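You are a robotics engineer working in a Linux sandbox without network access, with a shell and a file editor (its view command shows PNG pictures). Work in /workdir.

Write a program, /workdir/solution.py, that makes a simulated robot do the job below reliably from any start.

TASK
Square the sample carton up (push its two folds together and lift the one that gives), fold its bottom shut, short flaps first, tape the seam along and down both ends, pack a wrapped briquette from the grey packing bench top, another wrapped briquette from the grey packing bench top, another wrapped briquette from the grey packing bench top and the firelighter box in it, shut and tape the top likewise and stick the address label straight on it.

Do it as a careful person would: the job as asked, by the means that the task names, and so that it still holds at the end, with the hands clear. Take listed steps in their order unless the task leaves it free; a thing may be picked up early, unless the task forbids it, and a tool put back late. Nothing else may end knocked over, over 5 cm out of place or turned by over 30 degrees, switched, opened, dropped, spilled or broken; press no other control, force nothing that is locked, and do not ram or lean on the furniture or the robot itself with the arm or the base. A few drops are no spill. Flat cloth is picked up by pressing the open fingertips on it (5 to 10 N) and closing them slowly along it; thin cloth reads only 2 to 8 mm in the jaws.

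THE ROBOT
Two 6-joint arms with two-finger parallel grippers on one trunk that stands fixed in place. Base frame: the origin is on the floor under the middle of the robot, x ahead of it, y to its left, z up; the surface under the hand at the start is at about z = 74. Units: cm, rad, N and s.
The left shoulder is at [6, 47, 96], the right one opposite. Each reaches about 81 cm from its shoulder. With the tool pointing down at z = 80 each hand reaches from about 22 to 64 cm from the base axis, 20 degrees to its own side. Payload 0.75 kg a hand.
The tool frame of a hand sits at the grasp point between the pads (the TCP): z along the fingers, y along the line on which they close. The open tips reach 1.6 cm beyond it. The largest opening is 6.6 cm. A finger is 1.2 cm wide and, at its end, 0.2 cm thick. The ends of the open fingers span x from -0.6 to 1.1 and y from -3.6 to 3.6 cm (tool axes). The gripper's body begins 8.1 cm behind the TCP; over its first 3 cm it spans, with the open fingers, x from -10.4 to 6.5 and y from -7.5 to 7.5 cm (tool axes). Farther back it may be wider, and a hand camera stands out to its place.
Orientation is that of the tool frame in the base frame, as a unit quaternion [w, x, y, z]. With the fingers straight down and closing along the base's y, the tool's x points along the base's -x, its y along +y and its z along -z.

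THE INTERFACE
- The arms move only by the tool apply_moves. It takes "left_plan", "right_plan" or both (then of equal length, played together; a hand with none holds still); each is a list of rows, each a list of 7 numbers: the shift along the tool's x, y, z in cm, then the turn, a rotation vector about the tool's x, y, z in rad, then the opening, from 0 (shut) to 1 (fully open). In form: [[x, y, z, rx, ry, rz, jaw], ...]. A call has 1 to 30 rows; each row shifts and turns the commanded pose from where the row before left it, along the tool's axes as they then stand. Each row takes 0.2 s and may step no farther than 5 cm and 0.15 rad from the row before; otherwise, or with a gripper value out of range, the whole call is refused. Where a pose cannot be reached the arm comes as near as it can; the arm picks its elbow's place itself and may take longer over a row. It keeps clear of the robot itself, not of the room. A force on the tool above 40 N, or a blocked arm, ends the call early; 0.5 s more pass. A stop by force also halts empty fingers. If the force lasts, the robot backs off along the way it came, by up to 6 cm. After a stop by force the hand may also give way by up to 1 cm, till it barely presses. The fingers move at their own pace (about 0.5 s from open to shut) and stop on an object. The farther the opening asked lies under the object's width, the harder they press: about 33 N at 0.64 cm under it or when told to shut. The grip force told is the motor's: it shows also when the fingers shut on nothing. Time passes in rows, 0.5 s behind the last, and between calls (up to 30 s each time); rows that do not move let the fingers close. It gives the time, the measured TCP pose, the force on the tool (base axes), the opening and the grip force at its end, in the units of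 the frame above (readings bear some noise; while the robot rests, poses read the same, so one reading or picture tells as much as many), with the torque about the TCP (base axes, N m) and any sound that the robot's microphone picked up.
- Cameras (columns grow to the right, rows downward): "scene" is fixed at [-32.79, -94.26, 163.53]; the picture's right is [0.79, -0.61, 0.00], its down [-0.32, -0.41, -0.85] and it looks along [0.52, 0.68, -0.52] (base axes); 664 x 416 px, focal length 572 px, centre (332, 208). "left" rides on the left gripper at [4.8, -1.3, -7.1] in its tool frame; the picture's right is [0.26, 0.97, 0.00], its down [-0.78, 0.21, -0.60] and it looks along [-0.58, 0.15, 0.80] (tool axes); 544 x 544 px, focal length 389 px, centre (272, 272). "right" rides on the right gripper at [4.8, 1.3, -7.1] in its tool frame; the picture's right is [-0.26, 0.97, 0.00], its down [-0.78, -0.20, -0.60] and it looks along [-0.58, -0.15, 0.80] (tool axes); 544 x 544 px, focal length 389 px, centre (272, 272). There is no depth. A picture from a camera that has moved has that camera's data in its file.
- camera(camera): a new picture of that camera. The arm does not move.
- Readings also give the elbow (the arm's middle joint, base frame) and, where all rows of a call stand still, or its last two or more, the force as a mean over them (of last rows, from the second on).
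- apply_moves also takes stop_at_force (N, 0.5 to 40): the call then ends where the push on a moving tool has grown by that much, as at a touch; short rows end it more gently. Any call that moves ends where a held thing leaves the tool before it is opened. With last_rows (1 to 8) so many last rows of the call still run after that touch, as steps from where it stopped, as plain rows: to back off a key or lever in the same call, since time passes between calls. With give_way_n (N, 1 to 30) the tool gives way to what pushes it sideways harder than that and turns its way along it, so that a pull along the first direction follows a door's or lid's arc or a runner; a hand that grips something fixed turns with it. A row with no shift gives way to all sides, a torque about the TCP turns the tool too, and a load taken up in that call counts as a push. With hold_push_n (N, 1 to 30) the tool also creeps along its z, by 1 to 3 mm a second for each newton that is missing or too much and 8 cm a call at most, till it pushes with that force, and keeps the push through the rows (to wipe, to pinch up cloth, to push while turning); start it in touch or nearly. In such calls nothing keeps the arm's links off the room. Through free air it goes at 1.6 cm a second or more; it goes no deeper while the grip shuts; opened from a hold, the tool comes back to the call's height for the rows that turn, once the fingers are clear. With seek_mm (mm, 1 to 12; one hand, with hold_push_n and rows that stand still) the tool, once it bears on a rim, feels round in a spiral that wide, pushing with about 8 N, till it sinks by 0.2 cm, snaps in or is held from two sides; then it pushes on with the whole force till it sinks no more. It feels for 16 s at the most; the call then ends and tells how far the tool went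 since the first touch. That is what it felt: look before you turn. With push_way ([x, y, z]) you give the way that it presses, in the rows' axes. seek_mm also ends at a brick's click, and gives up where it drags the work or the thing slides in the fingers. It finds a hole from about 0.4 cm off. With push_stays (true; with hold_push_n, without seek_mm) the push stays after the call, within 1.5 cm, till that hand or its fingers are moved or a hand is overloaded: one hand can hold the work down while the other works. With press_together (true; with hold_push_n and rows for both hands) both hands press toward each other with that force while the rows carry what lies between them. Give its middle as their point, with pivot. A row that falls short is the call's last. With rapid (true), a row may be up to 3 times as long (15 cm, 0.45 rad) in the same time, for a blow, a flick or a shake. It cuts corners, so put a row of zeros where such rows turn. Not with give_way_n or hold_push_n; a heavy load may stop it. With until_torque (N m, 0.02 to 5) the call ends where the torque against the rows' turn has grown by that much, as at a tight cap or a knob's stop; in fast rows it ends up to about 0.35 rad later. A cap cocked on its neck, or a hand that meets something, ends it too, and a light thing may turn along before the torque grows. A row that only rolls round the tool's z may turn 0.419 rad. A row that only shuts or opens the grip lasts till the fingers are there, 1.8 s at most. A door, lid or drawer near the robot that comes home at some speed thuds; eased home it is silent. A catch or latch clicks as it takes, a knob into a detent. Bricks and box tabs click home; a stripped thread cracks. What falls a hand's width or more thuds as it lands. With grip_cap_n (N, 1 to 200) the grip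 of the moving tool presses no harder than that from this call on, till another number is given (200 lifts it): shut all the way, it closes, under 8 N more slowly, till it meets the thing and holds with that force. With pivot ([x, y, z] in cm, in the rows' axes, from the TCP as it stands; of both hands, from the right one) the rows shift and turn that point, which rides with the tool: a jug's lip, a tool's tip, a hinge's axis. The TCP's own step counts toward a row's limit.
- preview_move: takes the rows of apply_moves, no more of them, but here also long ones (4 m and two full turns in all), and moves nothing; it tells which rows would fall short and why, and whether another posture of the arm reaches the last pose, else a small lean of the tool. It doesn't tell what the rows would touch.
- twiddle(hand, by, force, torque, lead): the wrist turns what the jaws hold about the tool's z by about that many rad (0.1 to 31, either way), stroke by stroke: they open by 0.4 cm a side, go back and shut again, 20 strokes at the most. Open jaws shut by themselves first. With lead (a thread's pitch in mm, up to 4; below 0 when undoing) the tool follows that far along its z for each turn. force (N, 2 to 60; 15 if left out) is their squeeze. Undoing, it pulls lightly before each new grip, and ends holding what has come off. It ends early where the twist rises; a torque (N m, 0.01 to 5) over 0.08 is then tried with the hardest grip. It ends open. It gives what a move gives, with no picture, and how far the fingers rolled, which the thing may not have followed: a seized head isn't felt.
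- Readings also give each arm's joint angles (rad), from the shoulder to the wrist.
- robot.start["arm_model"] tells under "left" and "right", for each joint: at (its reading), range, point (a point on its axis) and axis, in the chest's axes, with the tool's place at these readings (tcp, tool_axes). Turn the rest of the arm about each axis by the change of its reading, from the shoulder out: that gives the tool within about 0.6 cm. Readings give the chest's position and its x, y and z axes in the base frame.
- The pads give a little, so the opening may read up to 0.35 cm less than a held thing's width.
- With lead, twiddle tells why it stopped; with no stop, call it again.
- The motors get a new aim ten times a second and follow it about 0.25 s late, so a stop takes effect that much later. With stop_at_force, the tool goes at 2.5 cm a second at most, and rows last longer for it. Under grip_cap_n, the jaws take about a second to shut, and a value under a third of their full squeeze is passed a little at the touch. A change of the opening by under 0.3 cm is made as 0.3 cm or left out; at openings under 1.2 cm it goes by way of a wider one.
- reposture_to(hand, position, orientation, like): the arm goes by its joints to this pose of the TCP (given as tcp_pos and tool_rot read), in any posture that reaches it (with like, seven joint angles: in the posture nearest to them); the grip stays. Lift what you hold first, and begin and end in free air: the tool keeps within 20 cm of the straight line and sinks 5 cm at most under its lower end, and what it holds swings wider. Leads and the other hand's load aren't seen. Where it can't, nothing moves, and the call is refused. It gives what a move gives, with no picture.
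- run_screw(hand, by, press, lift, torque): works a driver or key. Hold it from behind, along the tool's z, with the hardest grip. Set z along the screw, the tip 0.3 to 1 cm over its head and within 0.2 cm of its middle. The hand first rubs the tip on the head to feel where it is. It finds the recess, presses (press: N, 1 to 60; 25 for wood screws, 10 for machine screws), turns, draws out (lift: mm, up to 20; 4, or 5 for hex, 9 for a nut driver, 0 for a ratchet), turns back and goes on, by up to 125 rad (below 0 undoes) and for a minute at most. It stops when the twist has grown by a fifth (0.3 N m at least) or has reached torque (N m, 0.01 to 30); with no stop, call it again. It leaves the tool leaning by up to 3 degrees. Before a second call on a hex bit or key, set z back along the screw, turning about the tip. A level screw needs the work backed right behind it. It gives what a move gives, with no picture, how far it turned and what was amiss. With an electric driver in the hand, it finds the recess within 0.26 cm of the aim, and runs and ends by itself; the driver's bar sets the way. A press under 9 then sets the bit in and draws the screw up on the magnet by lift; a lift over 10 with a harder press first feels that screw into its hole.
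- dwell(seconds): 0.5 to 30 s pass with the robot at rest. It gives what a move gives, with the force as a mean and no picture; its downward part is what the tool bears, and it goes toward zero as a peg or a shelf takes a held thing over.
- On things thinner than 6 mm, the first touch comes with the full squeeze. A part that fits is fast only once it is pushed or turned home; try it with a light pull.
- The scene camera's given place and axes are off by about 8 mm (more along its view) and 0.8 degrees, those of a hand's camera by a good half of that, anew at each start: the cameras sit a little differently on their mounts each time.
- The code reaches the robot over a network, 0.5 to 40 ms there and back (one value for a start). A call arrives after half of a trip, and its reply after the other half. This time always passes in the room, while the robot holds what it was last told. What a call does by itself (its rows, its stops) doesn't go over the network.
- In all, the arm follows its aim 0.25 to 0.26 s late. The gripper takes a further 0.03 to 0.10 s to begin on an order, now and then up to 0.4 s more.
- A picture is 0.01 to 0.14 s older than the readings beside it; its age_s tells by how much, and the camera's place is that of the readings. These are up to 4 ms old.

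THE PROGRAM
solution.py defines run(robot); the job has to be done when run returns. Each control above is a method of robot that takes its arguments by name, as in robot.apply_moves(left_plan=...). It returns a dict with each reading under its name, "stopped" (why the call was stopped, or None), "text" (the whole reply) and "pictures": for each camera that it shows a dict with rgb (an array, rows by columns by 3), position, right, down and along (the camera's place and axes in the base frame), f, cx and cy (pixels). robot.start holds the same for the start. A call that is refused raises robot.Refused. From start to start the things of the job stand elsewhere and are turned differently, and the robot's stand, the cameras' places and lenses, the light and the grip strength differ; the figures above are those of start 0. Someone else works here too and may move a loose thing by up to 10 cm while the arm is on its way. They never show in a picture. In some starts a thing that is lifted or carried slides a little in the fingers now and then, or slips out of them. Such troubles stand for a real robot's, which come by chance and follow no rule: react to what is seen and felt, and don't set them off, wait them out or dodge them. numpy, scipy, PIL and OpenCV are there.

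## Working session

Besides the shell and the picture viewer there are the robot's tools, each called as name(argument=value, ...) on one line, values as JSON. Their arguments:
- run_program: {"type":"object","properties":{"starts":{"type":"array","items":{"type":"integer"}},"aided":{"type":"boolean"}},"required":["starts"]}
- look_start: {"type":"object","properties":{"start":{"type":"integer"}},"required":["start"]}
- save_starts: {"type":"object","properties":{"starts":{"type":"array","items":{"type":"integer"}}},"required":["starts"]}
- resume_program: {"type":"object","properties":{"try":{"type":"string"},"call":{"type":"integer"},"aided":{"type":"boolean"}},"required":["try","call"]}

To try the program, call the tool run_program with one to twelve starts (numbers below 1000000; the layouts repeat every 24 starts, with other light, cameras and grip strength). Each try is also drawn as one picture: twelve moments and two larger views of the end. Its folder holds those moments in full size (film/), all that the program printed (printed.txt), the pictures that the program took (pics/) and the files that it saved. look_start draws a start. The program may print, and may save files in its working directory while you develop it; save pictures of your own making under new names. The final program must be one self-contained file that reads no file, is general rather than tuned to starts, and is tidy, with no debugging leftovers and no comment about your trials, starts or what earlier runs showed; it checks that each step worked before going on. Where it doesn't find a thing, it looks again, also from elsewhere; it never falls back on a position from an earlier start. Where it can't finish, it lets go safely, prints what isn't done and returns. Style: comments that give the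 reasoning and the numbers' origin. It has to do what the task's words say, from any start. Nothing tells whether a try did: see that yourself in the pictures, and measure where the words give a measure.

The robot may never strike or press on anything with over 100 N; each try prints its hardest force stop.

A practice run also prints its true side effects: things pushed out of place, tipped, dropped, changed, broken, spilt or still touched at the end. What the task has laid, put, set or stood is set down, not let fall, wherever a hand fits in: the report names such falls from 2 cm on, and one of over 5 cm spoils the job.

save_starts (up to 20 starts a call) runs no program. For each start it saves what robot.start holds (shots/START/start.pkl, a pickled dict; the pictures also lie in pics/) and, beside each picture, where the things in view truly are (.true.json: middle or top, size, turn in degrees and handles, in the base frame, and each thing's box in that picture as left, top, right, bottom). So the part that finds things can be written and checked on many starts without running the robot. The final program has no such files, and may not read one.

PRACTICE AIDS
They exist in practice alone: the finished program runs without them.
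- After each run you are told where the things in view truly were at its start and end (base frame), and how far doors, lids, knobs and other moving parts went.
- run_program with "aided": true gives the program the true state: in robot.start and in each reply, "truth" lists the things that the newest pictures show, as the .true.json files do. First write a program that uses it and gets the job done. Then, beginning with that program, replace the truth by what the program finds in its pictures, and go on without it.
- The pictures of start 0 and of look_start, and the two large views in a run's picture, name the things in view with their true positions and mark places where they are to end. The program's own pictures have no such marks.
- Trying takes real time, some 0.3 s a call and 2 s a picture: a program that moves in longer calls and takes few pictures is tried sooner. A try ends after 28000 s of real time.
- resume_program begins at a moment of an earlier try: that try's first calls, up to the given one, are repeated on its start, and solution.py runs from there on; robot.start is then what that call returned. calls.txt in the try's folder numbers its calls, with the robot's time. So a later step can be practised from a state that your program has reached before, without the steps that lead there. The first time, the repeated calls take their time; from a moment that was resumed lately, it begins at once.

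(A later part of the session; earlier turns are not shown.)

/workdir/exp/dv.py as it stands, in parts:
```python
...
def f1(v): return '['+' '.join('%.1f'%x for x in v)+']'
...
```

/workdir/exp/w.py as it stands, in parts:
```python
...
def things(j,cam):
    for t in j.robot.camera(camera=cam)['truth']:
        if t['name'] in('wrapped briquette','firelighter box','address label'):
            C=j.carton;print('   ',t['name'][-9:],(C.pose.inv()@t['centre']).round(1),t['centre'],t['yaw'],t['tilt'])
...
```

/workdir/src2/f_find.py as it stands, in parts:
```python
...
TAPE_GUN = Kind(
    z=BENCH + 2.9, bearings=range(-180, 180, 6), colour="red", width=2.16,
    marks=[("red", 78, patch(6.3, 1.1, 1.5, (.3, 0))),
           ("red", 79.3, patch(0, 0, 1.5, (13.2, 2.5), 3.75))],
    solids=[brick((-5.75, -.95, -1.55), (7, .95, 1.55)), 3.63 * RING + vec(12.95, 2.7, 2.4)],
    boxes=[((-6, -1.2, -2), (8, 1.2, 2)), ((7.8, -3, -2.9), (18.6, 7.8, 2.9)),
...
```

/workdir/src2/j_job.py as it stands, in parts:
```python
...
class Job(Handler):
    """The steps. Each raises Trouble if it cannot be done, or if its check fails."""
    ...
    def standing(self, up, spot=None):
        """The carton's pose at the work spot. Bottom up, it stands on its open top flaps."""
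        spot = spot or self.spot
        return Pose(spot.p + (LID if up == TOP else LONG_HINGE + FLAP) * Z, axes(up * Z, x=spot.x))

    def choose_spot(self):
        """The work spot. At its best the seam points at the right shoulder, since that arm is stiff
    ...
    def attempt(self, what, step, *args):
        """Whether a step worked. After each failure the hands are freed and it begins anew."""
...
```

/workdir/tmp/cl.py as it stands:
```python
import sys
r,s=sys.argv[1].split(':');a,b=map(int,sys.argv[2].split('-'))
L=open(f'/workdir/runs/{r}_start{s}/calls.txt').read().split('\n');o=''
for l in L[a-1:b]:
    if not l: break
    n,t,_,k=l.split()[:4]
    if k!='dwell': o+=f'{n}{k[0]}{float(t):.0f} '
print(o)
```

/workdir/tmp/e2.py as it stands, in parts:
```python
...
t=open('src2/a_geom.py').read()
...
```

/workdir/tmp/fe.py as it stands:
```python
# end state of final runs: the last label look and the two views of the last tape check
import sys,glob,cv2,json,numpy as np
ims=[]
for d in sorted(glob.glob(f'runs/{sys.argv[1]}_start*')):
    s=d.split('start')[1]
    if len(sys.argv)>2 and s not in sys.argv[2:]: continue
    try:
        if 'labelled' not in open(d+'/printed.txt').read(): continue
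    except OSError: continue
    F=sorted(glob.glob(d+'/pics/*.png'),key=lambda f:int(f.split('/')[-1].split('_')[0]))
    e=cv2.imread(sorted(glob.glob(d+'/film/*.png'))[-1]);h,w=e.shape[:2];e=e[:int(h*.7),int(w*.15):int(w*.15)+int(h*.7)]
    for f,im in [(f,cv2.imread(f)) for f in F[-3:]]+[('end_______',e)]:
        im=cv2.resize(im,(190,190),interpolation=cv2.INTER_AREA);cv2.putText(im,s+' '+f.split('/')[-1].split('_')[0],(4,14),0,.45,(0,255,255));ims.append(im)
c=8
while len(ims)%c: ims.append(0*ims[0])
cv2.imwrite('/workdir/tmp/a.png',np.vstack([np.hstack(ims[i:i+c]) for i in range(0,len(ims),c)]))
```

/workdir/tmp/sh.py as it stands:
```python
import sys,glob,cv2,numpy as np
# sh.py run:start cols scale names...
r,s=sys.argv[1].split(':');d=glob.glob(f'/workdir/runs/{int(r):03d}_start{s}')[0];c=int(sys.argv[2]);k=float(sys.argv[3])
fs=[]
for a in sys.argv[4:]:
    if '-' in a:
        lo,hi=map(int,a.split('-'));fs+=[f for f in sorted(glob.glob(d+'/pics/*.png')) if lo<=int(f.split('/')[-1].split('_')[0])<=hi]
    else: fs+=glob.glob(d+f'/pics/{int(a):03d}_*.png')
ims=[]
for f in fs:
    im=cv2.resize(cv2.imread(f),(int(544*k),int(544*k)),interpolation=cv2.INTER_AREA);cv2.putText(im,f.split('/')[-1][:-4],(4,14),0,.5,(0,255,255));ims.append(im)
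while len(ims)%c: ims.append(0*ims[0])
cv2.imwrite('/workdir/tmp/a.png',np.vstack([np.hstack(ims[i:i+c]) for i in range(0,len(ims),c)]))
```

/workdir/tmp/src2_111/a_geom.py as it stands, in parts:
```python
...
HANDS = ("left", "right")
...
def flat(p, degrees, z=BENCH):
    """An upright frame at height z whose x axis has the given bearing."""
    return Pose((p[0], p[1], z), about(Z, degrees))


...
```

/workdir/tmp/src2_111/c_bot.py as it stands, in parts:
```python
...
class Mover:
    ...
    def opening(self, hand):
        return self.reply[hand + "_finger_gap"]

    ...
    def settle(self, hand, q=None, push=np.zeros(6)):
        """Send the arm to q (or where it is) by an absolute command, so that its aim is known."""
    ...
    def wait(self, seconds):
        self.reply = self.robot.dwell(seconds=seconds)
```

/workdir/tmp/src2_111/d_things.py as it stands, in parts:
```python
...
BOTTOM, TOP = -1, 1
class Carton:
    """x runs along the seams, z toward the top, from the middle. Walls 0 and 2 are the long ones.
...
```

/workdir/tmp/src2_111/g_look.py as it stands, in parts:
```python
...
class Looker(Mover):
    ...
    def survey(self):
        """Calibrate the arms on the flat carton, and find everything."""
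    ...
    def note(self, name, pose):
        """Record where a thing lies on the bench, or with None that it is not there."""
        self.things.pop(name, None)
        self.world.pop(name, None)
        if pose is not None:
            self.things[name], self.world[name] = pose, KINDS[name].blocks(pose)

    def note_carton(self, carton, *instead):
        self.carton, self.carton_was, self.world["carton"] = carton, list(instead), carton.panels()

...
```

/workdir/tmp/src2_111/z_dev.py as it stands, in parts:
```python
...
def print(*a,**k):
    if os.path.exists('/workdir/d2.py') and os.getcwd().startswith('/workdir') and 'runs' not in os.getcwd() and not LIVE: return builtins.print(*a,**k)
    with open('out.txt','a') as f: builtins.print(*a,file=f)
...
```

```bash
cd /workdir; cat m mk.py; ls exp; cat exp/dv.py | head -60; sed -n 160,186p src2/j_job.py; sed -n 208,216p runs/111_start232/calls.txt; python3 tmp/cl.py 111:248 330-480; python3 tmp/fe.py 111
```

```text
#!/bin/bash
cd /workdir; python3 mk.py exp/dv.py exp/o.py "$@"
import sys,pickle,glob,os
# mk.py [final] exp/x.py [run[:start] call]
a=sys.argv[1:];files=[x for x in a if x.endswith('.py')];rest=[x for x in a if not x.endswith('.py') and x!='final']
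src=sorted(glob.glob('/workdir/src2/*.py'))
if 'final' in a: src=[s for s in src if 'z_dev' not in s]
t=''.join(open(f).read() for f in src)+''.join('\n'+open(f).read() for f in files)
if rest:
    r=rest[0].split(':');d=glob.glob(f'/workdir/runs/{int(r[0]):03d}_start{r[1] if len(r)>1 else "*"}')[0]
    st=pickle.load(open(d+'/log.pkl','rb'))['states'][int(rest[1])]
    t+=f'\nSTATE=pickle.loads({pickle.dumps((int(rest[1]),st))!r})\n'
open('/workdir/solution.py','w').write(t)
a1.py
a2.py
c.py
cal.py
dv.py
f1.py
f2.py
f3.py
f4.py
g1.py
grip.py
gun.py
inh.py
l1.py
l2.py
o.py
r1.py
s3.py
s4.py
s5.py
sq.py
sq2.py
sqtrace.py
sv.py
t1.py
t2.py
t3.py
t4.py
t5.py
t6.py
t7.py
u1.py
u2.py
v1.py
v2.py
v3.py
v4.py
v5.py
v6.py
v7.py
v8.py
v9.py
w.py
NAMES=('front','left','back','right')
def truecarton(T,old=None):
    sk=[T[k]['now'] if k!='back wall' else 180-T[k]['now'] for k in('left wall','right wall','back wall') if k in T]
    C=Carton(Pose(),np.mean(sk) if sk else old.skew if old else 90);A=[];B=[];DA=[];DB=[]
    for i,k in enumerate(NAMES):
        f=C.wall(i)[0];w=T.get(k+' wall' if i else 'sample carton')
        if w: A.append(f.p-.15*f.y);B.append(w['centre'])
        if w and i: DA.append(-Z);DB.append(w['axis'])
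        for e,n in((BOTTOM,'bottom'),(TOP,'top')):
            t=T.get(f'{k} {n} flap');C.flaps[e][i]=t['now'] if t else np.nan
            if t: g=C.flap(e,i);A+=[g.p-.15*f.y,g.p-.15*f.y+3.8*g.z];B+=[t['pivot'],t['centre']];DA.append(-g.x);DB.append(t['axis'])
    A=np.array(A);B=np.array(B,float)
    R=Rotation.align_vectors(np.vstack([B-B.mean(0),5*np.array(DB)]),np.vstack([A-A.mean(0),5*np.array(DA)]))[0].as_matrix()
    C.pose=Pose(B.mean(0)-R@A.mean(0),R);return C
def why(j,ways,touch=(),ignore=(),poke=()):
    rows=interpolate({h:j.aims(h,w) for h,w in ways.items()},2.5,.2);H={};out='';paths=j.rate(ways,99)[1]
    for h,(P,R,g,_) in rows.items():
        Q=paths[h];low=JOINT_LOW.copy();low[2]=ELBOW_OFFSET+.3;m=np.minimum(Q-low,JOINT_HIGH-Q);k=np.unravel_index(m.argmin(),m.shape)
        out+=f' {h[0]}/{len(Q)}:'+(f' joint{k[1]} r{k[0]} {20*m.min():.1f};' if m.min()<.05 else '')+(f' wrist {wrist_room(Q):.1f};' if wrist_room(Q)<1 else '');c,r=H[h]=j.hull(h,Q,g)
        for n,b in j.world.items():
            if n in ignore: continue
            d=box_distance(c,b)-r
            if n=='robot': d[:,:ARM]-=1.7
            if n in touch: d[:,:FINGERS]=99;d[:,FINGERS+len(BODY)+9:]=99
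            if n in poke: d[:,[0,len(FINGER)]]=99
            k=np.unravel_index(d.argmin(),d.shape)
            if d.min()<1: out+=f' {n} r{k[0]} s{k[1]} {d.min():.1f};'
    if len(H)==2:
        (c,r),(c2,r2)=H['left'],H['right'];d=norm(c[:,:,None]-c2[:,None])-r[:,None]-r2-1;k=np.unravel_index(d.argmin(),d.shape)
        if d.min()<1: out+=f' apart {[int(v) for v in k]} {d.min():.1f}'
    return out
ALLWHY=0
def reason(e):
    tb=e.__traceback__;o=' <'
    while tb:
        f=tb.tb_frame;o+=f' {f.f_code.co_name}';L=f.f_locals
        if f.f_code.co_name=='go' and 'Q' in L and 'cannot reach' in str(e):
            Q=L['Q'];low=JOINT_LOW.copy();low[2]=ELBOW_OFFSET+.1;m=np.minimum(Q-low,JOINT_HIGH-Q);k=np.unravel_index(m.argmin(),m.shape);o+=f' joint{k[1]}={Q[k]:.2f} r{k[0]}/{len(Q)}'
        if f.f_code.co_name=='roll': o+=str(L['track'][-1])
        tb=tb.tb_next
    return o+'>'
def fl(v): return '['+' '.join('%.0f'%x for x in v)+']'
def f1(v): return '['+' '.join('%.1f'%x for x in v)+']'
class Job(Job):
    k=0;loud=1
    def shoot(s,hand):
        v=super().shoot(hand);s.robot.acc={**s.robot.__dict__.get('acc',{}),**s.robot.fresh};return v
    def choose(s,what,options,make,*a,**kw):
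        options=list(options);kinds={k:v for k,v in kw.items() if k in('touch','poke','ignore')};quiet=what=='look' or GOODS[0] in kw.get('ignore',())
        try: o=super().choose(what,options,make,*a,**kw)
        except Trouble:
            if ALLWHY and what!='look':
                for o in options[:ALLWHY]: print('     ',[x for x in o if not isinstance(x,Aim)],why(s,make(*o),**kinds))
            if not quiet and options: o=max(options,key=lambda o:s.rate(make(*o),**kinds)[0]);print('  NO ROOM',what,[x for x in o if not isinstance(x,Aim)],why(s,make(*o),**kinds))
            raise
        r=0 if quiet else s.rate(make(*o),**kinds)[0]
        if not quiet and (s.loud>1 or s.loud and r<-.3): print('  ',what,[x for x in o if not isinstance(x,Aim)],'%.1f'%r,why(s,make(*o),**kinds))
        return o
    def attempt(s,what,step,*a):
        def wrapped(*a):
    def make_room(self):
        """Set the goods aside and slide the flat carton, till there is room to square it."""
        self.gun_home = self.gun_home or self.things["tape gun"]
        self.choose_spot()
        for _ in range(6):
            self.see_carton()
            route = self.squaring_route()
            if not route and norm(self.things["tape gun"].p - self.gun_home.p) < 4:
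                self.pick_gun(aside=8)  # it goes back to its own place after its first use
                self.put("left", self.held["left"][2])
                route = self.squaring_route()
            if not route:
                raise Trouble("there is no place to square the carton")
            swept = sum(map(sliding, route, route[1:]), route)
            self.clear([block(pose, (-20, -1, -14), (20, 9, 14)) for pose in swept]
                       + [block(route[-1], (-24, -1, -6), (28, 9, 6)),  # for the squaring hands
                          block(self.spot, (-14, -15, 0), (14, 15, 9)),
                          block(self.spot, (-19, -5, 0), (19, 5, 9)),  # for the hands' cameras
                          block(self.gun_home, (-9, -9, -3), (25, 11, 3))])
            if len(route) == 1:
                self.squaring_place = route[0]
                return
            self.drag(route[1])
        raise Trouble("the flat carton does not slide to its place")

    # -- the carton

208 447.1 s apply_moves
209 448.0 s apply_moves
210 448.7 s apply_moves
211 474.2 s dwell
212 477.2 s apply_moves
213 478.5 s apply_moves
214 482.0 s apply_moves
215 483.0 s dwell
216 483.1 s camera
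330a768 331a769 332a770 333a773 334a774 335a775 336a776 337a777 338a778 339a784 340a786 341a789 342a796 343r797 344r798 345a804 346a811 347a812 348a814 349a820 350a822 351a828 352a830 353r830 354r831 355a833 356a834 357a840 359c840 360a843 362c844 363a852 364a854 365a855 366a857 367a859 368a860 369a866 371c867 372a869 374c870 375a875 376a877 377a879 378a880 379a882 380a884 381a887 383c888 384a890 386c891 387a896 388a898 389a899 390a901 391a903 392a905 393a908 395c909 396a911 398c912 399a917 400a919 401a920 402a922 403a923 404a925 405a928 407c929 408a931 410c932 411a937 412a939 413a941 414a942 415a945 416a946 417a949 419c950 420a952 422c953 423a959 424a960 425a962 426a964 427a966 428a968 429a970 431c971 432a973 434c974 435a976 437c977 438a983 439a984 440a986 441a988 442a989 443a991 444a994 446c995 447a997 449c998 450a1004 451a1005 452a1007 453a1008 454a1010 455a1012 456a1015 458c1016 459a1018 461c1019 462a1025 463a1026 464a1028 465a1030 466a1031 467a1033 468a1036 470c1037 471a1039 473c1040 474a1046 475a1047 476a1049 477a1050 478a1052 479a1054 480a1057 
```

View /workdir/tmp/a.png

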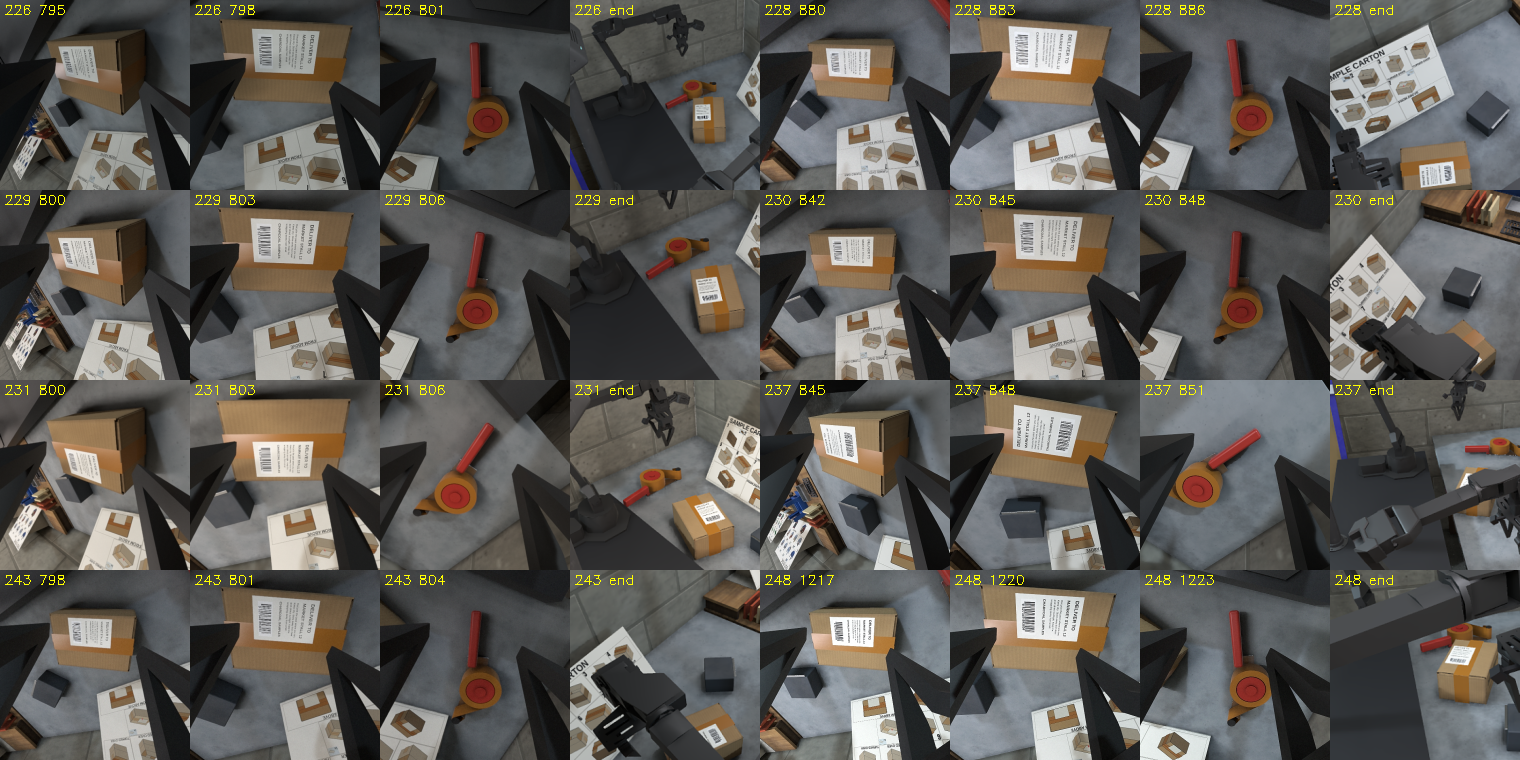

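```bash
cd /workdir; sed -n 60,100p exp/dv.py; cat > exp/o.py <<'E'
ATTEMPTS=4
def main(j):
    j.robot.verbose=False
    j.survey();j.gun_home=j.things['tape gun'];j.choose_spot();j.wait(.5);j.wait(.5);print('n',j.robot.n)
E
./m
```

```text
        def wrapped(*a):
            try: return step(*a)
            except (Trouble,s.robot.Refused) as e: print('  !!',f'#{s.robot.n}',reason(e));raise
        return super().attempt(what,wrapped,*a)
    def see_carton(s):
        s.robot.acc={}
        try: return super().see_carton()
        finally:
            C=s.carton;t=''
            if any('flap' in k for k in s.robot.acc):
                T=truecarton(s.robot.acc,C);t='err '+f1([*(C.pose.p-T.pose.p),bearing(C.pose.x)-bearing(T.pose.x)])+' true %.0f '%T.skew+fl(T.flaps[C.up or 1])+(' TILT %.2f'%T.pose.z[2] if .02<abs(T.pose.z[2])<.999 else '')
            if s.loud: print(f'  #{s.robot.n} carton',f1([*C.pose.p[:2],bearing(C.pose.x)]),'%.0f'%C.skew,fl(C.flaps[C.up or 1]),'sh %.2f'%LAST[0],t)
    def see(s,name,hand):
        super().see(name,hand);P=s.things[name];key={'tape gun':'red tape gun','label':'address label'}.get(name,name if 'box' in name else 'wrapped briquette')
        T=[t for t in (s.robot.pics[-1]['truth'] or []) if t['name']==key] if s.robot.pics else [];e=''
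        if T: t=min(T,key=lambda t:norm(P.p-t['centre']));e='err '+f1([*(P.p-t.get('handles',[t['centre']])[0])[:2],(bearing(P.x)-t['yaw']+45)%90-45])
        if s.loud: print(f'  #{s.robot.n} {name}',f1([*P.p[:2],bearing(P.x)]),e)
    def stuck_label(s):
        r=super().stuck_label()
        if r: q=s.carton.lid.inv()@r;print(f'  #{s.robot.n} LABEL',f1([*q.p[:2],(bearing(q.x)+90)%180-90]))
        return r
LAST=[0]
_fc=fit_carton
def fit_carton(v,g):
    r=_fc(v,g);k=id(v[-1]);LAST[:]=[max(r[1],LAST[0]) if LAST[-1] is v[-1] else r[1],v[-1]];return r
_fg=fit_held_gun
def fit_held_gun(v,t,g):
    r=_fg(v,t,g);N=GUN_HOLD.pose.inv();r and print('   in hand',f1(r@GUN_ROLLER-N@GUN_ROLLER),f1(np.degrees(rotvec(r.R@N.R.T))));return r
UPTO=99;VERB=()
def main(j):
    S=j.steps()
    while j.k<min(len(S),UPTO):
        s=j.robot;s.verbose=j.k in VERB;s.states[s.n]=plain({k:v for k,v in j.__dict__.items() if k not in('robot','reply')})
        if j.loud: print(f'== {j.k} {S[j.k][0]} @{s.n} t={j.reply["t"]}')
        if not j.attempt(*S[j.k]): print('GAVE UP');break
        j.k+=1
    if j.gun_home and UPTO>50: j.attempt('gun',j.return_gun)
    j.attempt('finish',j.finish)
    print('END',j.robot.n,j.reply['t'])
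def trace(j,lid,tag=''):
    s=j.robot;s.camera(camera='scene');T=s.fresh;o=f'#{s.n} {tag}'
```

run_program(starts=[232,248], aided=true)

```text
start 232: the program ran to its end; ended at 133 s after 73 calls; force stops 0; side effects: none; picture: runs/112_start232/film.png
truly, at the start (base frame, cm): wrapped briquette middle [28.4, -19.0, 75.9], turned 4.0 degrees; sample carton inside top [34.0, 32.7, 81.8], turned -93.0 degrees; wrapped briquette middle [30.9, -7.5, 75.9], turned 29.0 degrees; wrapped briquette middle [27.3, 0.9, 75.9], turned 0.0 degrees; firelighter box middle [50.9, -24.2, 75.5], turned -6.0 degrees; address label middle [48.4, -1.9, 81.5], turned -75.0 degrees; sample carton left top flap middle [47.1, 35.5, 74.8], turned to 0.0 degrees (shut 90.0, open 0.0); sample carton left wall middle [38.7, 36.0, 74.8], turned to 2.0 degrees (shut 90.0, open 0.0); sample carton front top flap middle [47.3, 31.9, 74.2], turned to 0.0 degrees (shut 90.0, open 0.0); label feeder middle [50.9, -1.2, 77.7], turned -75.0 degrees; sample carton left bottom flap middle [30.2, 36.5, 74.8], turned to 0.0 degrees (shut 90.0, open 0.0); sample carton back top flap middle [46.4, 17.0, 75.1], turned to 0.0 degrees (shut 90.0, open 0.0); sample carton front bottom flap middle [29.6, 33.0, 74.2], turned to 0.0 degrees (shut 90.0, open 0.0); sample carton back wall middle [37.6, 17.5, 75.1], turned to 178.0 degrees (shut 90.0, open 0.0); sample carton right wall middle [37.4, 14.0, 74.4], turned to 2.0 degrees (shut 90.0, open 0.0); sample carton right top flap middle [45.8, 13.5, 74.4], turned to -0.0 degrees (shut 90.0, open 0.0)
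truly, at the end (base frame, cm): sample carton middle [38.5, 32.5, 74.2], turned -93.0 degrees; wrapped briquette middle [28.4, -19.0, 75.9], turned 4.0 degrees; sample carton inside top [34.0, 32.7, 81.8], turned -93.0 degrees; wrapped briquette middle [30.9, -7.5, 75.9], turned 29.0 degrees; wrapped briquette middle [27.3, 0.9, 75.9], turned 0.0 degrees; firelighter box middle [50.9, -24.2, 75.5], turned -6.0 degrees; address label middle [48.4, -1.9, 81.5], turned -75.0 degrees; sample carton left bottom flap middle [30.2, 36.5, 74.8], turned to 0.0 degrees (shut 90.0, open 0.0); grate middle [39.0, -48.2, 74.8], turned 0.0 degrees; red tape gun middle [41.7, 60.8, 76.9], turned 8.0 degrees; narrow clay tile middle [51.9, -50.5, 79.0], turned -90.0 degrees; sample carton front bottom flap middle [29.6, 33.0, 74.2], turned to 0.0 degrees (shut 90.0, open 0.0); sample carton left wall middle [38.7, 36.0, 74.8], turned to 2.0 degrees (shut 90.0, open 0.0); narrow clay tile middle [55.3, -50.5, 79.0], turned -90.0 degrees; wide clay tile middle [58.7, -50.5, 79.0], turned -90.0 degrees; ash pan middle [39.8, -63.0, 75.8], turned -90.0 degrees
truly, parts that move: sample carton left top flap turns from 90 (shut) to 0 (open) degrees: 0 at the start, 0 to 0 on the way, 0 at the end; sample carton left wall turns from 90 (shut) to 0 (open) degrees: 2 at the start, 2 to 2 on the way, 2 at the end; sample carton front top flap turns from 90 (shut) to 0 (open) degrees: 0 at the start, 0 to 0 on the way, 0 at the end; sample carton left bottom flap turns from 90 (shut) to 0 (open) degrees: 0 at the start, 0 to 0 on the way, 0 at the end; sample carton back top flap turns from 90 (shut) to 0 (open) degrees: 0 at the start, 0 to 0 on the way, 0 at the end; sample carton front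 bottom flap turns from 90 (shut) to 0 (open) degrees: 0 at the start, 0 to 0 on the way, 0 at the end; sample carton back wall turns from 90 (shut) to 0 (open) degrees: 178 at the start, 178 to 178 on the way, 178 at the end; sample carton right wall turns from 90 (shut) to 0 (open) degrees: 2 at the start, 2 to 2 on the way, 2 at the end

start 248: the program ran to its end; ended at 131 s after 72 calls; force stops 0; side effects: none; picture: runs/112_start248/film.png
truly, at the start (base frame, cm): wrapped briquette middle [27.1, -3.6, 75.9], turned -11.0 degrees; sample carton inside top [38.2, 26.5, 81.8], turned -90.0 degrees; wrapped briquette middle [32.7, -31.5, 75.9], turned -8.0 degrees; wrapped briquette middle [30.0, -14.3, 75.9], turned 30.0 degrees; firelighter box middle [38.2, -23.3, 75.5], turned 3.0 degrees; address label middle [42.7, -9.0, 81.5], turned -108.0 degrees; label feeder middle [45.1, -9.8, 77.7], turned -108.0 degrees; sample carton back bottom flap middle [33.9, 11.5, 75.1], turned to 0.0 degrees (shut 90.0, open 0.0); sample carton front bottom flap middle [33.8, 26.4, 74.2], turned to 0.0 degrees (shut 90.0, open 0.0); sample carton right bottom flap middle [34.3, 7.9, 74.4], turned to -0.0 degrees (shut 90.0, open 0.0); sample carton left bottom flap middle [34.2, 30.0, 74.8], turned to 0.0 degrees (shut 90.0, open 0.0); sample carton back wall middle [42.7, 11.5, 75.1], turned to 178.0 degrees (shut 90.0, open 0.0); sample carton right wall middle [42.8, 7.9, 74.4], turned to 2.0 degrees (shut 90.0, open 0.0); sample carton left wall middle [42.7, 30.0, 74.8], turned to 2.0 degrees (shut 90.0, open 0.0); sample carton back top flap middle [51.6, 11.5, 75.1], turned to 0.0 degrees (shut 90.0, open 0.0); sample carton front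 top flap middle [51.6, 26.5, 74.2], turned to 0.0 degrees (shut 90.0, open 0.0)
truly, at the end (base frame, cm): wrapped briquette middle [27.1, -3.6, 75.9], turned -11.0 degrees; sample carton inside top [38.2, 26.5, 81.8], turned -90.0 degrees; wrapped briquette middle [32.7, -31.5, 75.9], turned -8.0 degrees; wrapped briquette middle [30.0, -14.3, 75.9], turned 30.0 degrees; firelighter box middle [38.2, -23.3, 75.5], turned 3.0 degrees; address label middle [42.7, -9.0, 81.5], turned -108.0 degrees; sample carton right bottom flap middle [34.3, 7.9, 74.4], turned to -0.0 degrees (shut 90.0, open 0.0); sample carton back bottom flap middle [33.9, 11.5, 75.1], turned to 0.0 degrees (shut 90.0, open 0.0); sample carton right wall middle [42.8, 7.9, 74.4], turned to 2.0 degrees (shut 90.0, open 0.0); label feeder middle [45.1, -9.8, 77.7], turned -108.0 degrees; sample carton back wall middle [42.7, 11.5, 75.1], turned to 178.0 degrees (shut 90.0, open 0.0); sample carton back top flap middle [51.6, 11.5, 75.1], turned to 0.0 degrees (shut 90.0, open 0.0); sample carton front bottom flap middle [33.8, 26.4, 74.2], turned to 0.0 degrees (shut 90.0, open 0.0); sample carton left bottom flap middle [34.2, 30.0, 74.8], turned to 0.0 degrees (shut 90.0, open 0.0); sample carton left wall middle [42.7, 30.0, 74.8], turned to 2.0 degrees (shut 90.0, open 0.0); sample carton front top flap middle [51.6, 26.5, 74.2], turned to 0.0 degrees (shut 90.0, open 0.0)
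truly, parts that move: sample carton back bottom flap turns from 90 (shut) to 0 (open) degrees: 0 at the start, 0 to 0 on the way, 0 at the end; sample carton front bottom flap turns from 90 (shut) to 0 (open) degrees: 0 at the start, 0 to 0 on the way, 0 at the end; sample carton right bottom flap turns from 90 (shut) to 0 (open) degrees: -0 at the start, -0 to -0 on the way, -0 at the end; sample carton left bottom flap turns from 90 (shut) to 0 (open) degrees: 0 at the start, 0 to 0 on the way, 0 at the end; sample carton back wall turns from 90 (shut) to 0 (open) degrees: 178 at the start, 178 to 178 on the way, 178 at the end; sample carton right wall turns from 90 (shut) to 0 (open) degrees: 2 at the start, 2 to 2 on the way, 2 at the end; sample carton left wall turns from 90 (shut) to 0 (open) degrees: 2 at the start, 2 to 2 on the way, 2 at the end; sample carton back top flap turns from 90 (shut) to 0 (open) degrees: 0 at the start, 0 to 0 on the way, 0 at the end
```

```bash
cd /workdir; cat > exp/o.py <<'E'
ATTEMPTS=2
_sg=Job.seek_gun
def _s(j):
    g=_sg(j);t=j.robot.truth.get('red tape gun',{});print('#',j.robot.n,'seek',g and (f1(g.p),f1(g.x),f1(g.z)),t.get('centre'),t.get('yaw'),t.get('tilt'));return g
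Job.seek_gun=_s
def main(j):
    j.robot.verbose=False;j.loud=2
    for h in HANDS: j.settle(h);j.arms[h].gap=j.opening(h)
    c=Carton(j.standing(BOTTOM),90);c.flaps[BOTTOM][:]=90;j.note_carton(c)
    j.gun_fell=True;j.note('tape gun',flat((38,48),10,TAPE_GUN.z))
    j.attempt('gun',j.return_gun);j.attempt('c',j.see_carton)
E
./m 112:232 73
```

```text
(no output)
```

resume_program(try="111_start232", call=213, aided=true)

```text
start 232: the program ran to its end; ended at 507 s after 18 calls; force stops 0; side effects: none; picture: runs/113_start232/film.png
truly, at the start (base frame, cm): wrapped briquette middle [28.4, -19.0, 75.9], turned 4.0 degrees; sample carton inside top [34.0, 32.7, 81.8], turned -93.0 degrees; wrapped briquette middle [30.9, -7.5, 75.9], turned 29.0 degrees; wrapped briquette middle [27.3, 0.9, 75.9], turned 0.0 degrees; firelighter box middle [50.9, -24.2, 75.5], turned -6.0 degrees; address label middle [48.4, -1.9, 81.5], turned -75.0 degrees; sample carton left top flap middle [47.1, 35.5, 74.8], turned to 0.0 degrees (shut 90.0, open 0.0); sample carton left wall middle [38.7, 36.0, 74.8], turned to 2.0 degrees (shut 90.0, open 0.0); sample carton front top flap middle [47.3, 31.9, 74.2], turned to 0.0 degrees (shut 90.0, open 0.0); label feeder middle [50.9, -1.2, 77.7], turned -75.0 degrees; sample carton left bottom flap middle [30.2, 36.5, 74.8], turned to 0.0 degrees (shut 90.0, open 0.0); sample carton back top flap middle [46.4, 17.0, 75.1], turned to 0.0 degrees (shut 90.0, open 0.0); sample carton front bottom flap middle [29.6, 33.0, 74.2], turned to 0.0 degrees (shut 90.0, open 0.0); sample carton back wall middle [37.6, 17.5, 75.1], turned to 178.0 degrees (shut 90.0, open 0.0); sample carton right wall middle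 [37.4, 14.0, 74.4], turned to 2.0 degrees (shut 90.0, open 0.0); sample carton right top flap middle [45.8, 13.5, 74.4], turned to -0.0 degrees (shut 90.0, open 0.0)
truly, at the end (base frame, cm): sample carton middle [27.0, 24.3, 86.6], turned -110.0 degrees; wrapped briquette middle [39.9, -14.4, 75.9], turned -30.0 degrees; sample carton inside top [34.2, 21.7, 91.1], turned -110.0 degrees; wrapped briquette middle [30.9, -7.5, 75.9], turned 29.0 degrees; firelighter box middle [50.9, -24.2, 75.5], turned -6.0 degrees; address label middle [48.4, -1.9, 81.5], turned -75.0 degrees; wrapped briquette middle [28.4, -19.0, 75.9], turned 4.0 degrees; sample carton right bottom flap middle [31.6, 14.5, 90.9], turned to 96.9 degrees (shut 90.0, open 0.0); sample carton left bottom flap middle [36.6, 28.5, 90.9], turned to 96.9 degrees (shut 90.0, open 0.0); sample carton right wall middle [30.3, 11.0, 86.6], turned to 88.6 degrees (shut 90.0, open 0.0); sample carton left wall middle [38.0, 32.0, 86.6], turned to 88.6 degrees (shut 90.0, open 0.0); sample carton front bottom flap middle [29.8, 23.3, 94.0], turned to 52.9 degrees (shut 90.0, open 0.0); sample carton back bottom flap middle [38.4, 19.7, 94.0], turned to 53.1 degrees (shut 90.0, open 0.0); sample carton back wall middle [41.3, 18.7, 86.6], turned to 91.4 degrees (shut 90.0, open 0.0); sample carton right top flap middle [30.2, 11.0, 78.2], turned to -0.0 degrees (shut 90.0, open 0.0); sample carton left top flap middle [38.0, 32.0, 78.2], turned to 0.0 degrees (shut 90.0, open 0.0)
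truly, parts that move: sample carton left top flap turns from 90 (shut) to 0 (open) degrees: 0 at the start, 0 to 0 on the way, 0 at the end; sample carton left wall turns from 90 (shut) to 0 (open) degrees: 2 at the start, 2 to 135 on the way, 88.6 at the end; sample carton front top flap turns from 90 (shut) to 0 (open) degrees: 0 at the start, -1 to 4.9 on the way, 0.7 at the end; sample carton left bottom flap turns from 90 (shut) to 0 (open) degrees: 0 at the start, 0 to 172 on the way, 96.9 at the end; sample carton back top flap turns from 90 (shut) to 0 (open) degrees: 0 at the start, -1.8 to 2.5 on the way, 1.3 at the end; sample carton front bottom flap turns from 90 (shut) to 0 (open) degrees: 0 at the start, -1 to 89.7 on the way, 52.9 at the end; sample carton back wall turns from 90 (shut) to 0 (open) degrees: 178 at the start, 45 to 178 on the way, 91.4 at the end; sample carton right wall turns from 90 (shut) to 0 (open) degrees: 2 at the start, 2 to 135 on the way, 88.6 at the end
```

```bash
cd /workdir; cat runs/113_start232/out.txt runs/113_start232/printed.txt; sed -n 178,213p runs/111_start232/calls.txt | awk '{printf "%s:%s%s ",$1,substr($4,1,1),$2}'; ls runs/113_start232/pics; python3 tmp/sh.py 113:232 4 .6 0-999
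```

```text
#74 reposture left [ 0.    0.01  0.    0.01  0.   -0.    0.  ]
#75 reposture right [ 0.    0.02  0.    0.01 -0.   -0.    0.  ]
# 82 seek ('[33.6 57.5 76.9]', '[1.0 0.1 0.0]', '[0.0 0.0 1.0]') None None None
   grasp the tape gun [0] 2.9  l/4:
  #85 tape gun [33.5 57.5 7.6] 
  #91 carton [34.6 21.3 68.9] 89 [90 90 90 90] sh 0.79 err [0.5 -0.2 0.0 -0.8] true 89 [53 97 53 97]
178:a377.4 179:a378.3 180:a379.2 181:a380.2 182:a381.1 183:a382.0 184:a382.8 185:d408.3 186:a411.2 187:a416.1 188:a419.9 189:d420.9 190:c420.9 191:a423.9 192:d424.9 193:c424.9 194:a429.3 195:a430.4 196:a435.8 197:a436.9 198:a437.8 199:a438.7 200:a439.7 201:a440.6 202:a441.5 203:a442.4 204:a443.4 205:a444.3 206:a445.2 207:a446.1 208:a447.1 209:a448.0 210:a448.7 211:d474.2 212:a477.2 213:a478.5 258_left.json
258_left.png
261_left.json
261_left.png
264_left.json
264_left.png
268_right.json
268_right.png
271_left.json
271_left.png
```

View /workdir/tmp/a.png

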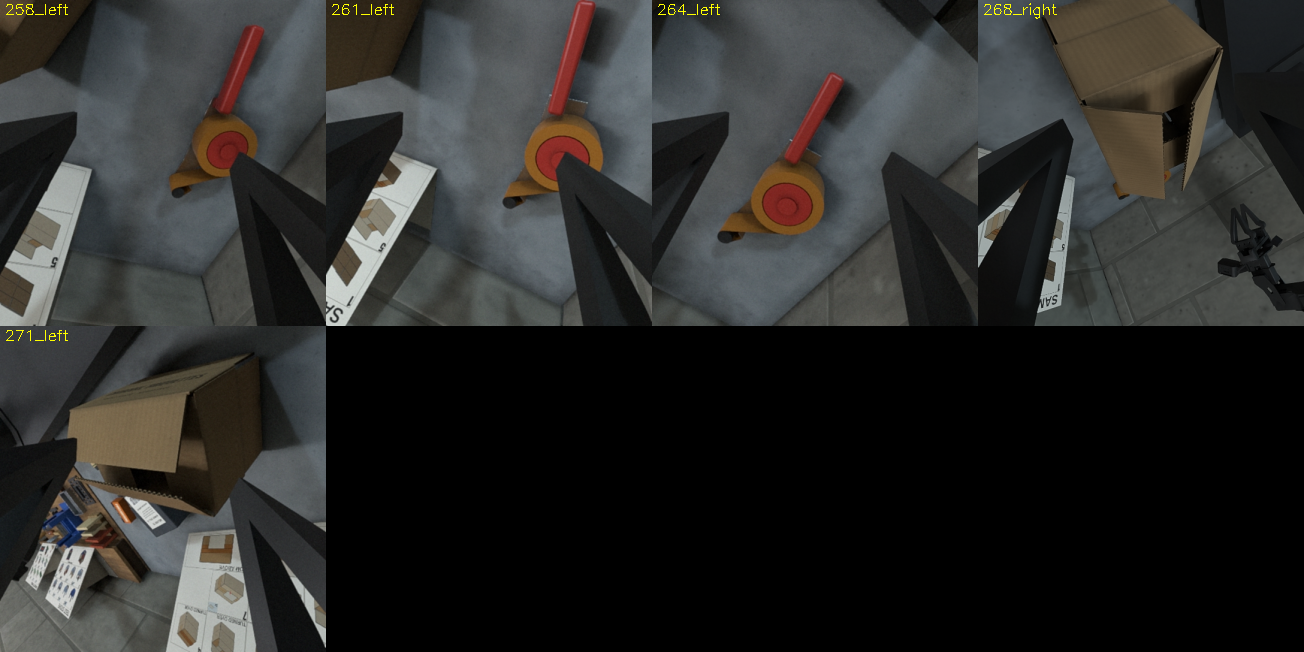

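```bash
cd /workdir; sed -n 1,58p src2/f_find.py; sed -n 1,110p src2/e_view.py; sed -n 236,370p src2/j_job.py
```

```text
def flat_carton(x, y, degrees):
    return Carton(Pose((x, y, BENCH + .56), axes(heading(degrees - 90), y=Z)), 2)


def find_flat_carton(views):
    # The carton is always laid out across the bench, with its top flaps away from the packer.
    score, p, b = search([(from_above(views, "card", BENCH + 1), patch(18.5, 12.65, 2.5))],
                         range(30, 151, 3))
    if score < .45:
        raise Trouble("the flat carton is not to be seen")
    return vec(p[0], p[1], b)


def calibrate(arms, views, guess):
    """Fit both arms' errors, and the flat carton's place, to the carton's outlines.

    The spreads are those that the task gives for the cameras' mounts; those of the joints and
    shoulders are what such fits find.
    """
    spread = np.r_[np.radians([1, .3, .3, 3, 1.5, 2.5]), .5, .5, .25, [.006] * 3, [.5] * 3]

    def shape(numbers):
        for arm, own in zip(arms, numbers[3:].reshape(-1, 15)):
            arm.offset, arm.shift = own[:6], own[6:9]
            arm.camera = Pose(arm.mount.p + own[12:], rot(own[9:12]) @ arm.mount.R)
        for view in views:
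            view.place()
        return [corners_of(box) for box in flat_carton(*numbers[:3]).panels()]

    numbers, share, _ = fit(views, shape, "warm", np.r_[guess, np.zeros(15 * len(arms))],
                            np.r_[3, 3, 6, np.tile(spread, len(arms))],
                            (60, 45, 30, 20, 12, 8, 5, 4))
    if share < .6:
        shape(0 * numbers)
        raise Trouble("the pictures of the flat carton do not agree")
    for view in views:
        view.mask()
    return flat_carton(*numbers[:3])


def fit_carton(views, guess):
    """The carton's place, skew and upper flaps from a near guess; the share of outline found."""
    def carton(numbers):
        new = guess.moved(vec(*numbers[:2], 0), numbers[2]).skewed(guess.skew + numbers[3])
        if new.up:
            new.flaps[new.up] += numbers[4:]
        return new

    loose = np.where(guess.flaps[guess.up or TOP] == 90, .1, (15, 8, 15, 8))  # 90 is held shut
    skew = .1 if guess.skew < 3 or guess.up == TOP else 3 if guess.up else 10
    numbers, share, _ = fit(views, lambda n: [corners_of(box) for box in carton(n).panels()],
                            "warm", np.zeros(8), np.r_[2, 2, 8, skew, loose])
    numbers[4:] *= loose > 1
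    return carton(numbers), share




# ----------------------------------------------------------------------------------------------
# Pictures: colour classes, a coarse search from above, and a fine fit of outlines
# ----------------------------------------------------------------------------------------------

# Corners of a finger as its own camera sees it (tool frame, y outward from the pad).
FINGER_OUTLINE = vec((-.4, 0, 1.7), (.9, 0, 1.7), (.9, .4, 1.7), (3.2, .4, -4.3), (3.2, 3, -4.3),
                     (3.2, 4.5, -7), (-3, 4.5, -9), (-3, .3, -4.3), (-3, .3, -9), (3, .3, -7.5))
RING = np.array([heading(a) for a in range(0, 360, 20)])


def ramp(value, low, high):
    return np.clip((value - low) / (high - low), 0, 1)


def blurred(picture):
    return cv2.GaussianBlur(picture, (0, 0), 2.5)


# Colour classes, from the logarithms of red over blue (warm), of red over green (red) and of the
# brightness (light), each counted from the grey bench's. Ratios do not change with shade or
# exposure. Warm and red measure 0.55 and 0.2 on card, 1.3 and 0.45 on tape, 1.7 and 0.75 on the
# firelighter box, 1.1 and 1.0 on the gun's plastic.
COLOURS = {
    "warmth": lambda warm, red, light: warm + red,
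    "warm": lambda warm, red, light: ramp(warm, .2, .42),
    "pale": lambda warm, red, light: ramp(warm, .42, .2),
    "card": lambda warm, red, light: ramp(warm, .2, .42) * ramp(warm, 1.1, .85),
    "orange": lambda warm, red, light: ramp(warm, .8, 1.05) * ramp(warm - red, .3, .5),
    "red": lambda warm, red, light: ramp(red, .3, .7) * ramp(warm - red, .65, .35),
    "solid": lambda warm, red, light: np.minimum(ramp(warm, .15, .45) + ramp(light, .1, -1.5), 1),
    "printed": lambda warm, red, light: ramp(blurred(abs(light - blurred(light))), .02, .08),
    "light": lambda warm, red, light: np.clip(light, -1, 1.2),
}


class View:
    """A picture from a hand's camera, and which part of it the robot itself leaves free."""

    def __init__(self, picture, arm, q, gap, other):
        self.arm, self.q, self.gap, self.other = arm, q, gap, other
        self.f, self.centre = picture["f"], vec(picture["cx"], picture["cy"]) - .5
        self.rgb = cv2.GaussianBlur(picture["rgb"].astype(np.float32), (0, 0), .7)
        self.kinds = {}
        self.place()
        self.mask()

    def place(self):
        self.pose = self.arm.tool(self.q) @ self.arm.camera

    def mask(self, load=True):
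        """Leave out the own fingers and the other arm, with a margin of 8 pixels."""
        parts = [self.arm.tool(self.q) @ ((FINGER_OUTLINE + self.gap / 2 * Y) * vec(1, side, 1))
                 for side in (1, -1)]
        for centre, radius in zip(self.other[0][0, :None if load else ARM], self.other[1] + .6):
            if (centre - self.pose.p) @ self.pose.z > radius + .5:
                facing = Pose(centre, axes(centre - self.pose.p, self.pose.x))
                parts.append(facing @ (radius * RING))
        self.free = 1 - cv2.dilate(self.covered(parts), np.ones((17, 17), np.uint8))

    def leave_out_right_of(self, y):
        """Mask the rays that pass over a line across the bench."""
        rows, columns = np.indices(self.free.shape)
        rays = np.dstack([columns - self.centre[0], rows - self.centre[1], 0 * rows + self.f])
        self.free[rays @ (np.cross(X, vec(0, y, BENCH) - self.pose.p) @ self.pose.R) < 0] = 0

    def project(self, points):
        local = (points - self.pose.p) @ self.pose.R
        return self.centre + self.f * local[..., :2] / np.maximum(local[..., 2:], .5)

    def sees(self, point):
        column, row = self.project(point).astype(int)
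        inside = 0 <= min(row, column) and max(row, column) < len(self.free)
        return inside and self.free[row, column]

    def tones(self):
        red, green, blue = np.log(self.rgb + 6).transpose(2, 0, 1)  # 6 tames the grain in the dark
        return np.array([red - blue, red - green, green])

    def kind(self, colour):
        if colour not in self.kinds:
            warm, red, light = self.tones()
            light -= np.median(light[self.free > 0])  # the cameras expose each picture anew
            self.kinds[colour] = np.float32(
                COLOURS[colour](warm - self.arm.cast[0], red - self.arm.cast[1], light))
        return self.kinds[colour]

    def sample(self, colour, pixels):
        """The colour class at a 2-d array of pixels, and whether they are free."""
        pixels = np.float32(pixels)
        return (cv2.remap(self.kind(colour), pixels, None, cv2.INTER_LINEAR),
                cv2.remap(self.free, pixels, None, cv2.INTER_NEAREST) > 0)

    def covered(self, solids):
        """The pixels that convex solids cover."""
        pixels = np.zeros(self.rgb.shape[:2], np.uint8)
        for solid in solids:
            cv2.fillConvexPoly(pixels, cv2.convexHull(np.int32(self.project(solid).round())), 1)
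        return pixels

    def outline(self, solids, colour, reach):
        """Look, within `reach` pixels of the outline of convex solids, for where a colour ends.

        Gives points of the outline as mixes of the solids' corners, their outward normals, the
        edge's place along these, and the number of points at which it was looked for.
        """
        corners, first, mixes, normals = self.project(np.vstack(solids)), 0, [], []
        for solid in solids:
            own = np.float32(corners[first:first + len(solid)])
    def stand(self, up):
        """See that the carton stands at the work spot with this end up."""
        self.see_carton()
        if self.carton.up != up or apart(self.carton.pose, self.spot) > 3:
            self.recover()
            if up == TOP and not self.carton.up:  # from lying, the wrists only get it bottom up
                self.stand(BOTTOM)
            self.carry(self.standing(up))
        if self.carton.up != up or apart(self.carton.pose, self.spot) > 5:
            raise Trouble("the carton does not stand where it was set")

    def bend(self, flaps, degrees):
        """Note the angle that some upper flaps should now have."""
        carton = copy.deepcopy(self.carton)
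        carton.flaps[carton.up][list(flaps)] = degrees
        self.note_carton(carton)

    def fold_short(self, end):
        """Fold the short flaps in and crease them.

        If they spring back to under 79 degrees, their sides bar the long flaps. To stay that far
        in they need a bend to 135 degrees, held for a while, or a sharper one.
        """
        def way(hand, *how):
            return short_flap_way(self.carton, 1 if hand == "left" else 3, *how)

        self.stand(end)
        options = product((125, 117, 109, 102), (135, -135, 110, -110))
        hows = self.choose_pair("fold the short flaps", options, way, 1, -1, ignore=("carton",))
        self.follow({hand: way(hand, *hows[hand]) for hand in HANDS}, step=.7)
        self.bend((1, 3), 54)
        self.see_carton()
        if min(self.carton.flaps[end][1::2]) < 25:
            raise Trouble("a short flap has stayed up")
        for i in (1, 3):
            self.crease(i)

    def crease(self, i):
        # The empty carton's flaps are pinched right against their walls. Over the goods they dip
        # only so far, and are held there instead.
        empty = self.carton.up == BOTTOM
        stages = [(.5, 7, OPEN), (.5, 3.5, OPEN), (1.5, 1.5, OPEN)]
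        stages += ([(1.5, -3.8, OPEN), (.8, -3.8, 3), (.15, -3.8, 0)] if empty else
                   [(1.5, -2, OPEN), (-.2, -3.7, OPEN)])
        ways = self.plan("crease a flap", [(1,), (-1,)],
                         lambda way_round: {"left": crease_way(self.carton, i, way_round, stages)},
                         need=-.5, ignore=("carton",))
        self.follow(ways, step=.7, rest=4)
        for seconds in (1,) if empty else (20, 20):
            self.wait(seconds)
        self.go(step=.7, left=ways["left"][-2:0:-1] + ways["left"][1::-1])
        self.bend([i], 84)

    def long_flaps(self):
        """The numbers of the long flaps: the one toward the robot, then the far one."""
        return (2, 0) if self.carton.pose.y @ self.carton.lid.y > 0 else (0, 2)

    def backing(self, i):
        """The right hand's way that sets its fingertips against a long wall."""
        wall, lid = self.carton.flap(self.carton.up, i, 0), self.carton.lid

        def ways(along, depth, turn, degrees, roll):
            toward = bearing(lid.x) + turn * np.sign(wall.y @ lid.y)
            return {"right": [poke(wall @ (0, -.8 - out, -depth) + along * lid.x,
                                   toward, degrees, roll, force * wall.y)
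                              for out, force in ((1.8, 0), (0, .1))]}

        options = product((-5.5, -7.5, -9.3), (2, 1), (35, 50, 25, 15), (55, 70, 45, 35), (90, -90))
        return self.plan("back the carton", options, ways, .1, -1, poke=("carton",))["right"]

    def holding_down(self, i):
        """The right hand's way that presses the carton on the bench by an upright long flap."""
        return self.plan("hold the carton down", product((42, 47, 52, 58), (5.8, 6.3), (0, 180)),
                         lambda *how: {"right": pinch_way(self.carton, i, *how)},
                         .5, -1, touch=("carton",))["right"]

    def swing_long(self, i, goal, seconds, steady):
        """The left hand swings a long flap to `goal` degrees; the right goes the way `steady`.

        The crease takes 6 to 9 N, under which the arms give way by centimetres. So the force is
        sent along with each aim, and corrected by how far the hand lags.
        """
        carton, way, across = self.carton, np.sign(goal), self.carton.lid.y

        def ways(*how):
            return {"left": hook_way(carton, i, goal, *how), "right": steady[-1]}

        options = product((0, 20, -20, 35, -35, 50, -50), (0, 180))
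        how = self.choose("fold a long flap", options, ways, .7, -1.5, touch=("carton",))
        whole = hook_way(carton, i, goal, *how)
        self.follow({"right": steady}, step=.7)
        self.follow({"left": whole[:3]})
        self.bend([i], .58 * goal)
        aim, extra, more, done, first = whole[2], np.zeros(3), 0, 0, carton.flaps[carton.up][i]
        count = math.ceil(abs(goal - first) / 8)
        for _ in range(2 * count + 4):
            done += norm(self.lag("left")) < 1.1
            if done > count + 1:
                self.wait(seconds)
                break
            extra += self.needed_force("left", 15) - aim.push[:3]
            degrees = np.interp(done, (0, count), (first, goal))
            aim = hook(carton, i, way, degrees, *how, min(4 * done, 7))
            aim.push[:3] += extra
            # Held down, the carton gets most of the counterforce from the bench.
            more = np.clip(more + .7 * self.lag("right") @ across, -4, 4)
            counter = (more - (.9 if way > 0 else .3) * aim.push[:3] @ across) * across
            self.go(step=.7, left=aim, right=Aim(steady[-1].pose, 0, steady[-1].push[:3] + counter))
        self.go(step=.7, left=whole[-1], right=steady[-1])
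        self.go(step=.7, right=steady[::-1])

    def fold_long(self, end):
        """Held flat for 25 s, a long flap springs back only to 52 degrees, from where one open hand
        can press both down. The pictures tell that angle to within 14 degrees."""
        self.stand(end)
        near, far = self.long_flaps()
        for i, steady in ((far, self.holding_down), (near, self.backing)):
            if self.carton.flaps[end][i] < 38:
                self.swing_long(i, 92, 25, steady(2 - i))
                self.see_carton()
            if self.carton.flaps[end][i] < 38:
                raise Trouble("a long flap has not folded")

    def open_top(self):
        """The gripper fits into the carton only with its mount out over a long wall."""
        self.stand(TOP)
        far = self.long_flaps()[1]
        self.swing_long(far, -75, 3, self.holding_down(2 - far))
        self.see_carton()
        if self.carton.flaps[TOP][far] > -28:
            raise Trouble("the far flap has not opened out")

    # -- taping

    def hold_seam(self):
```

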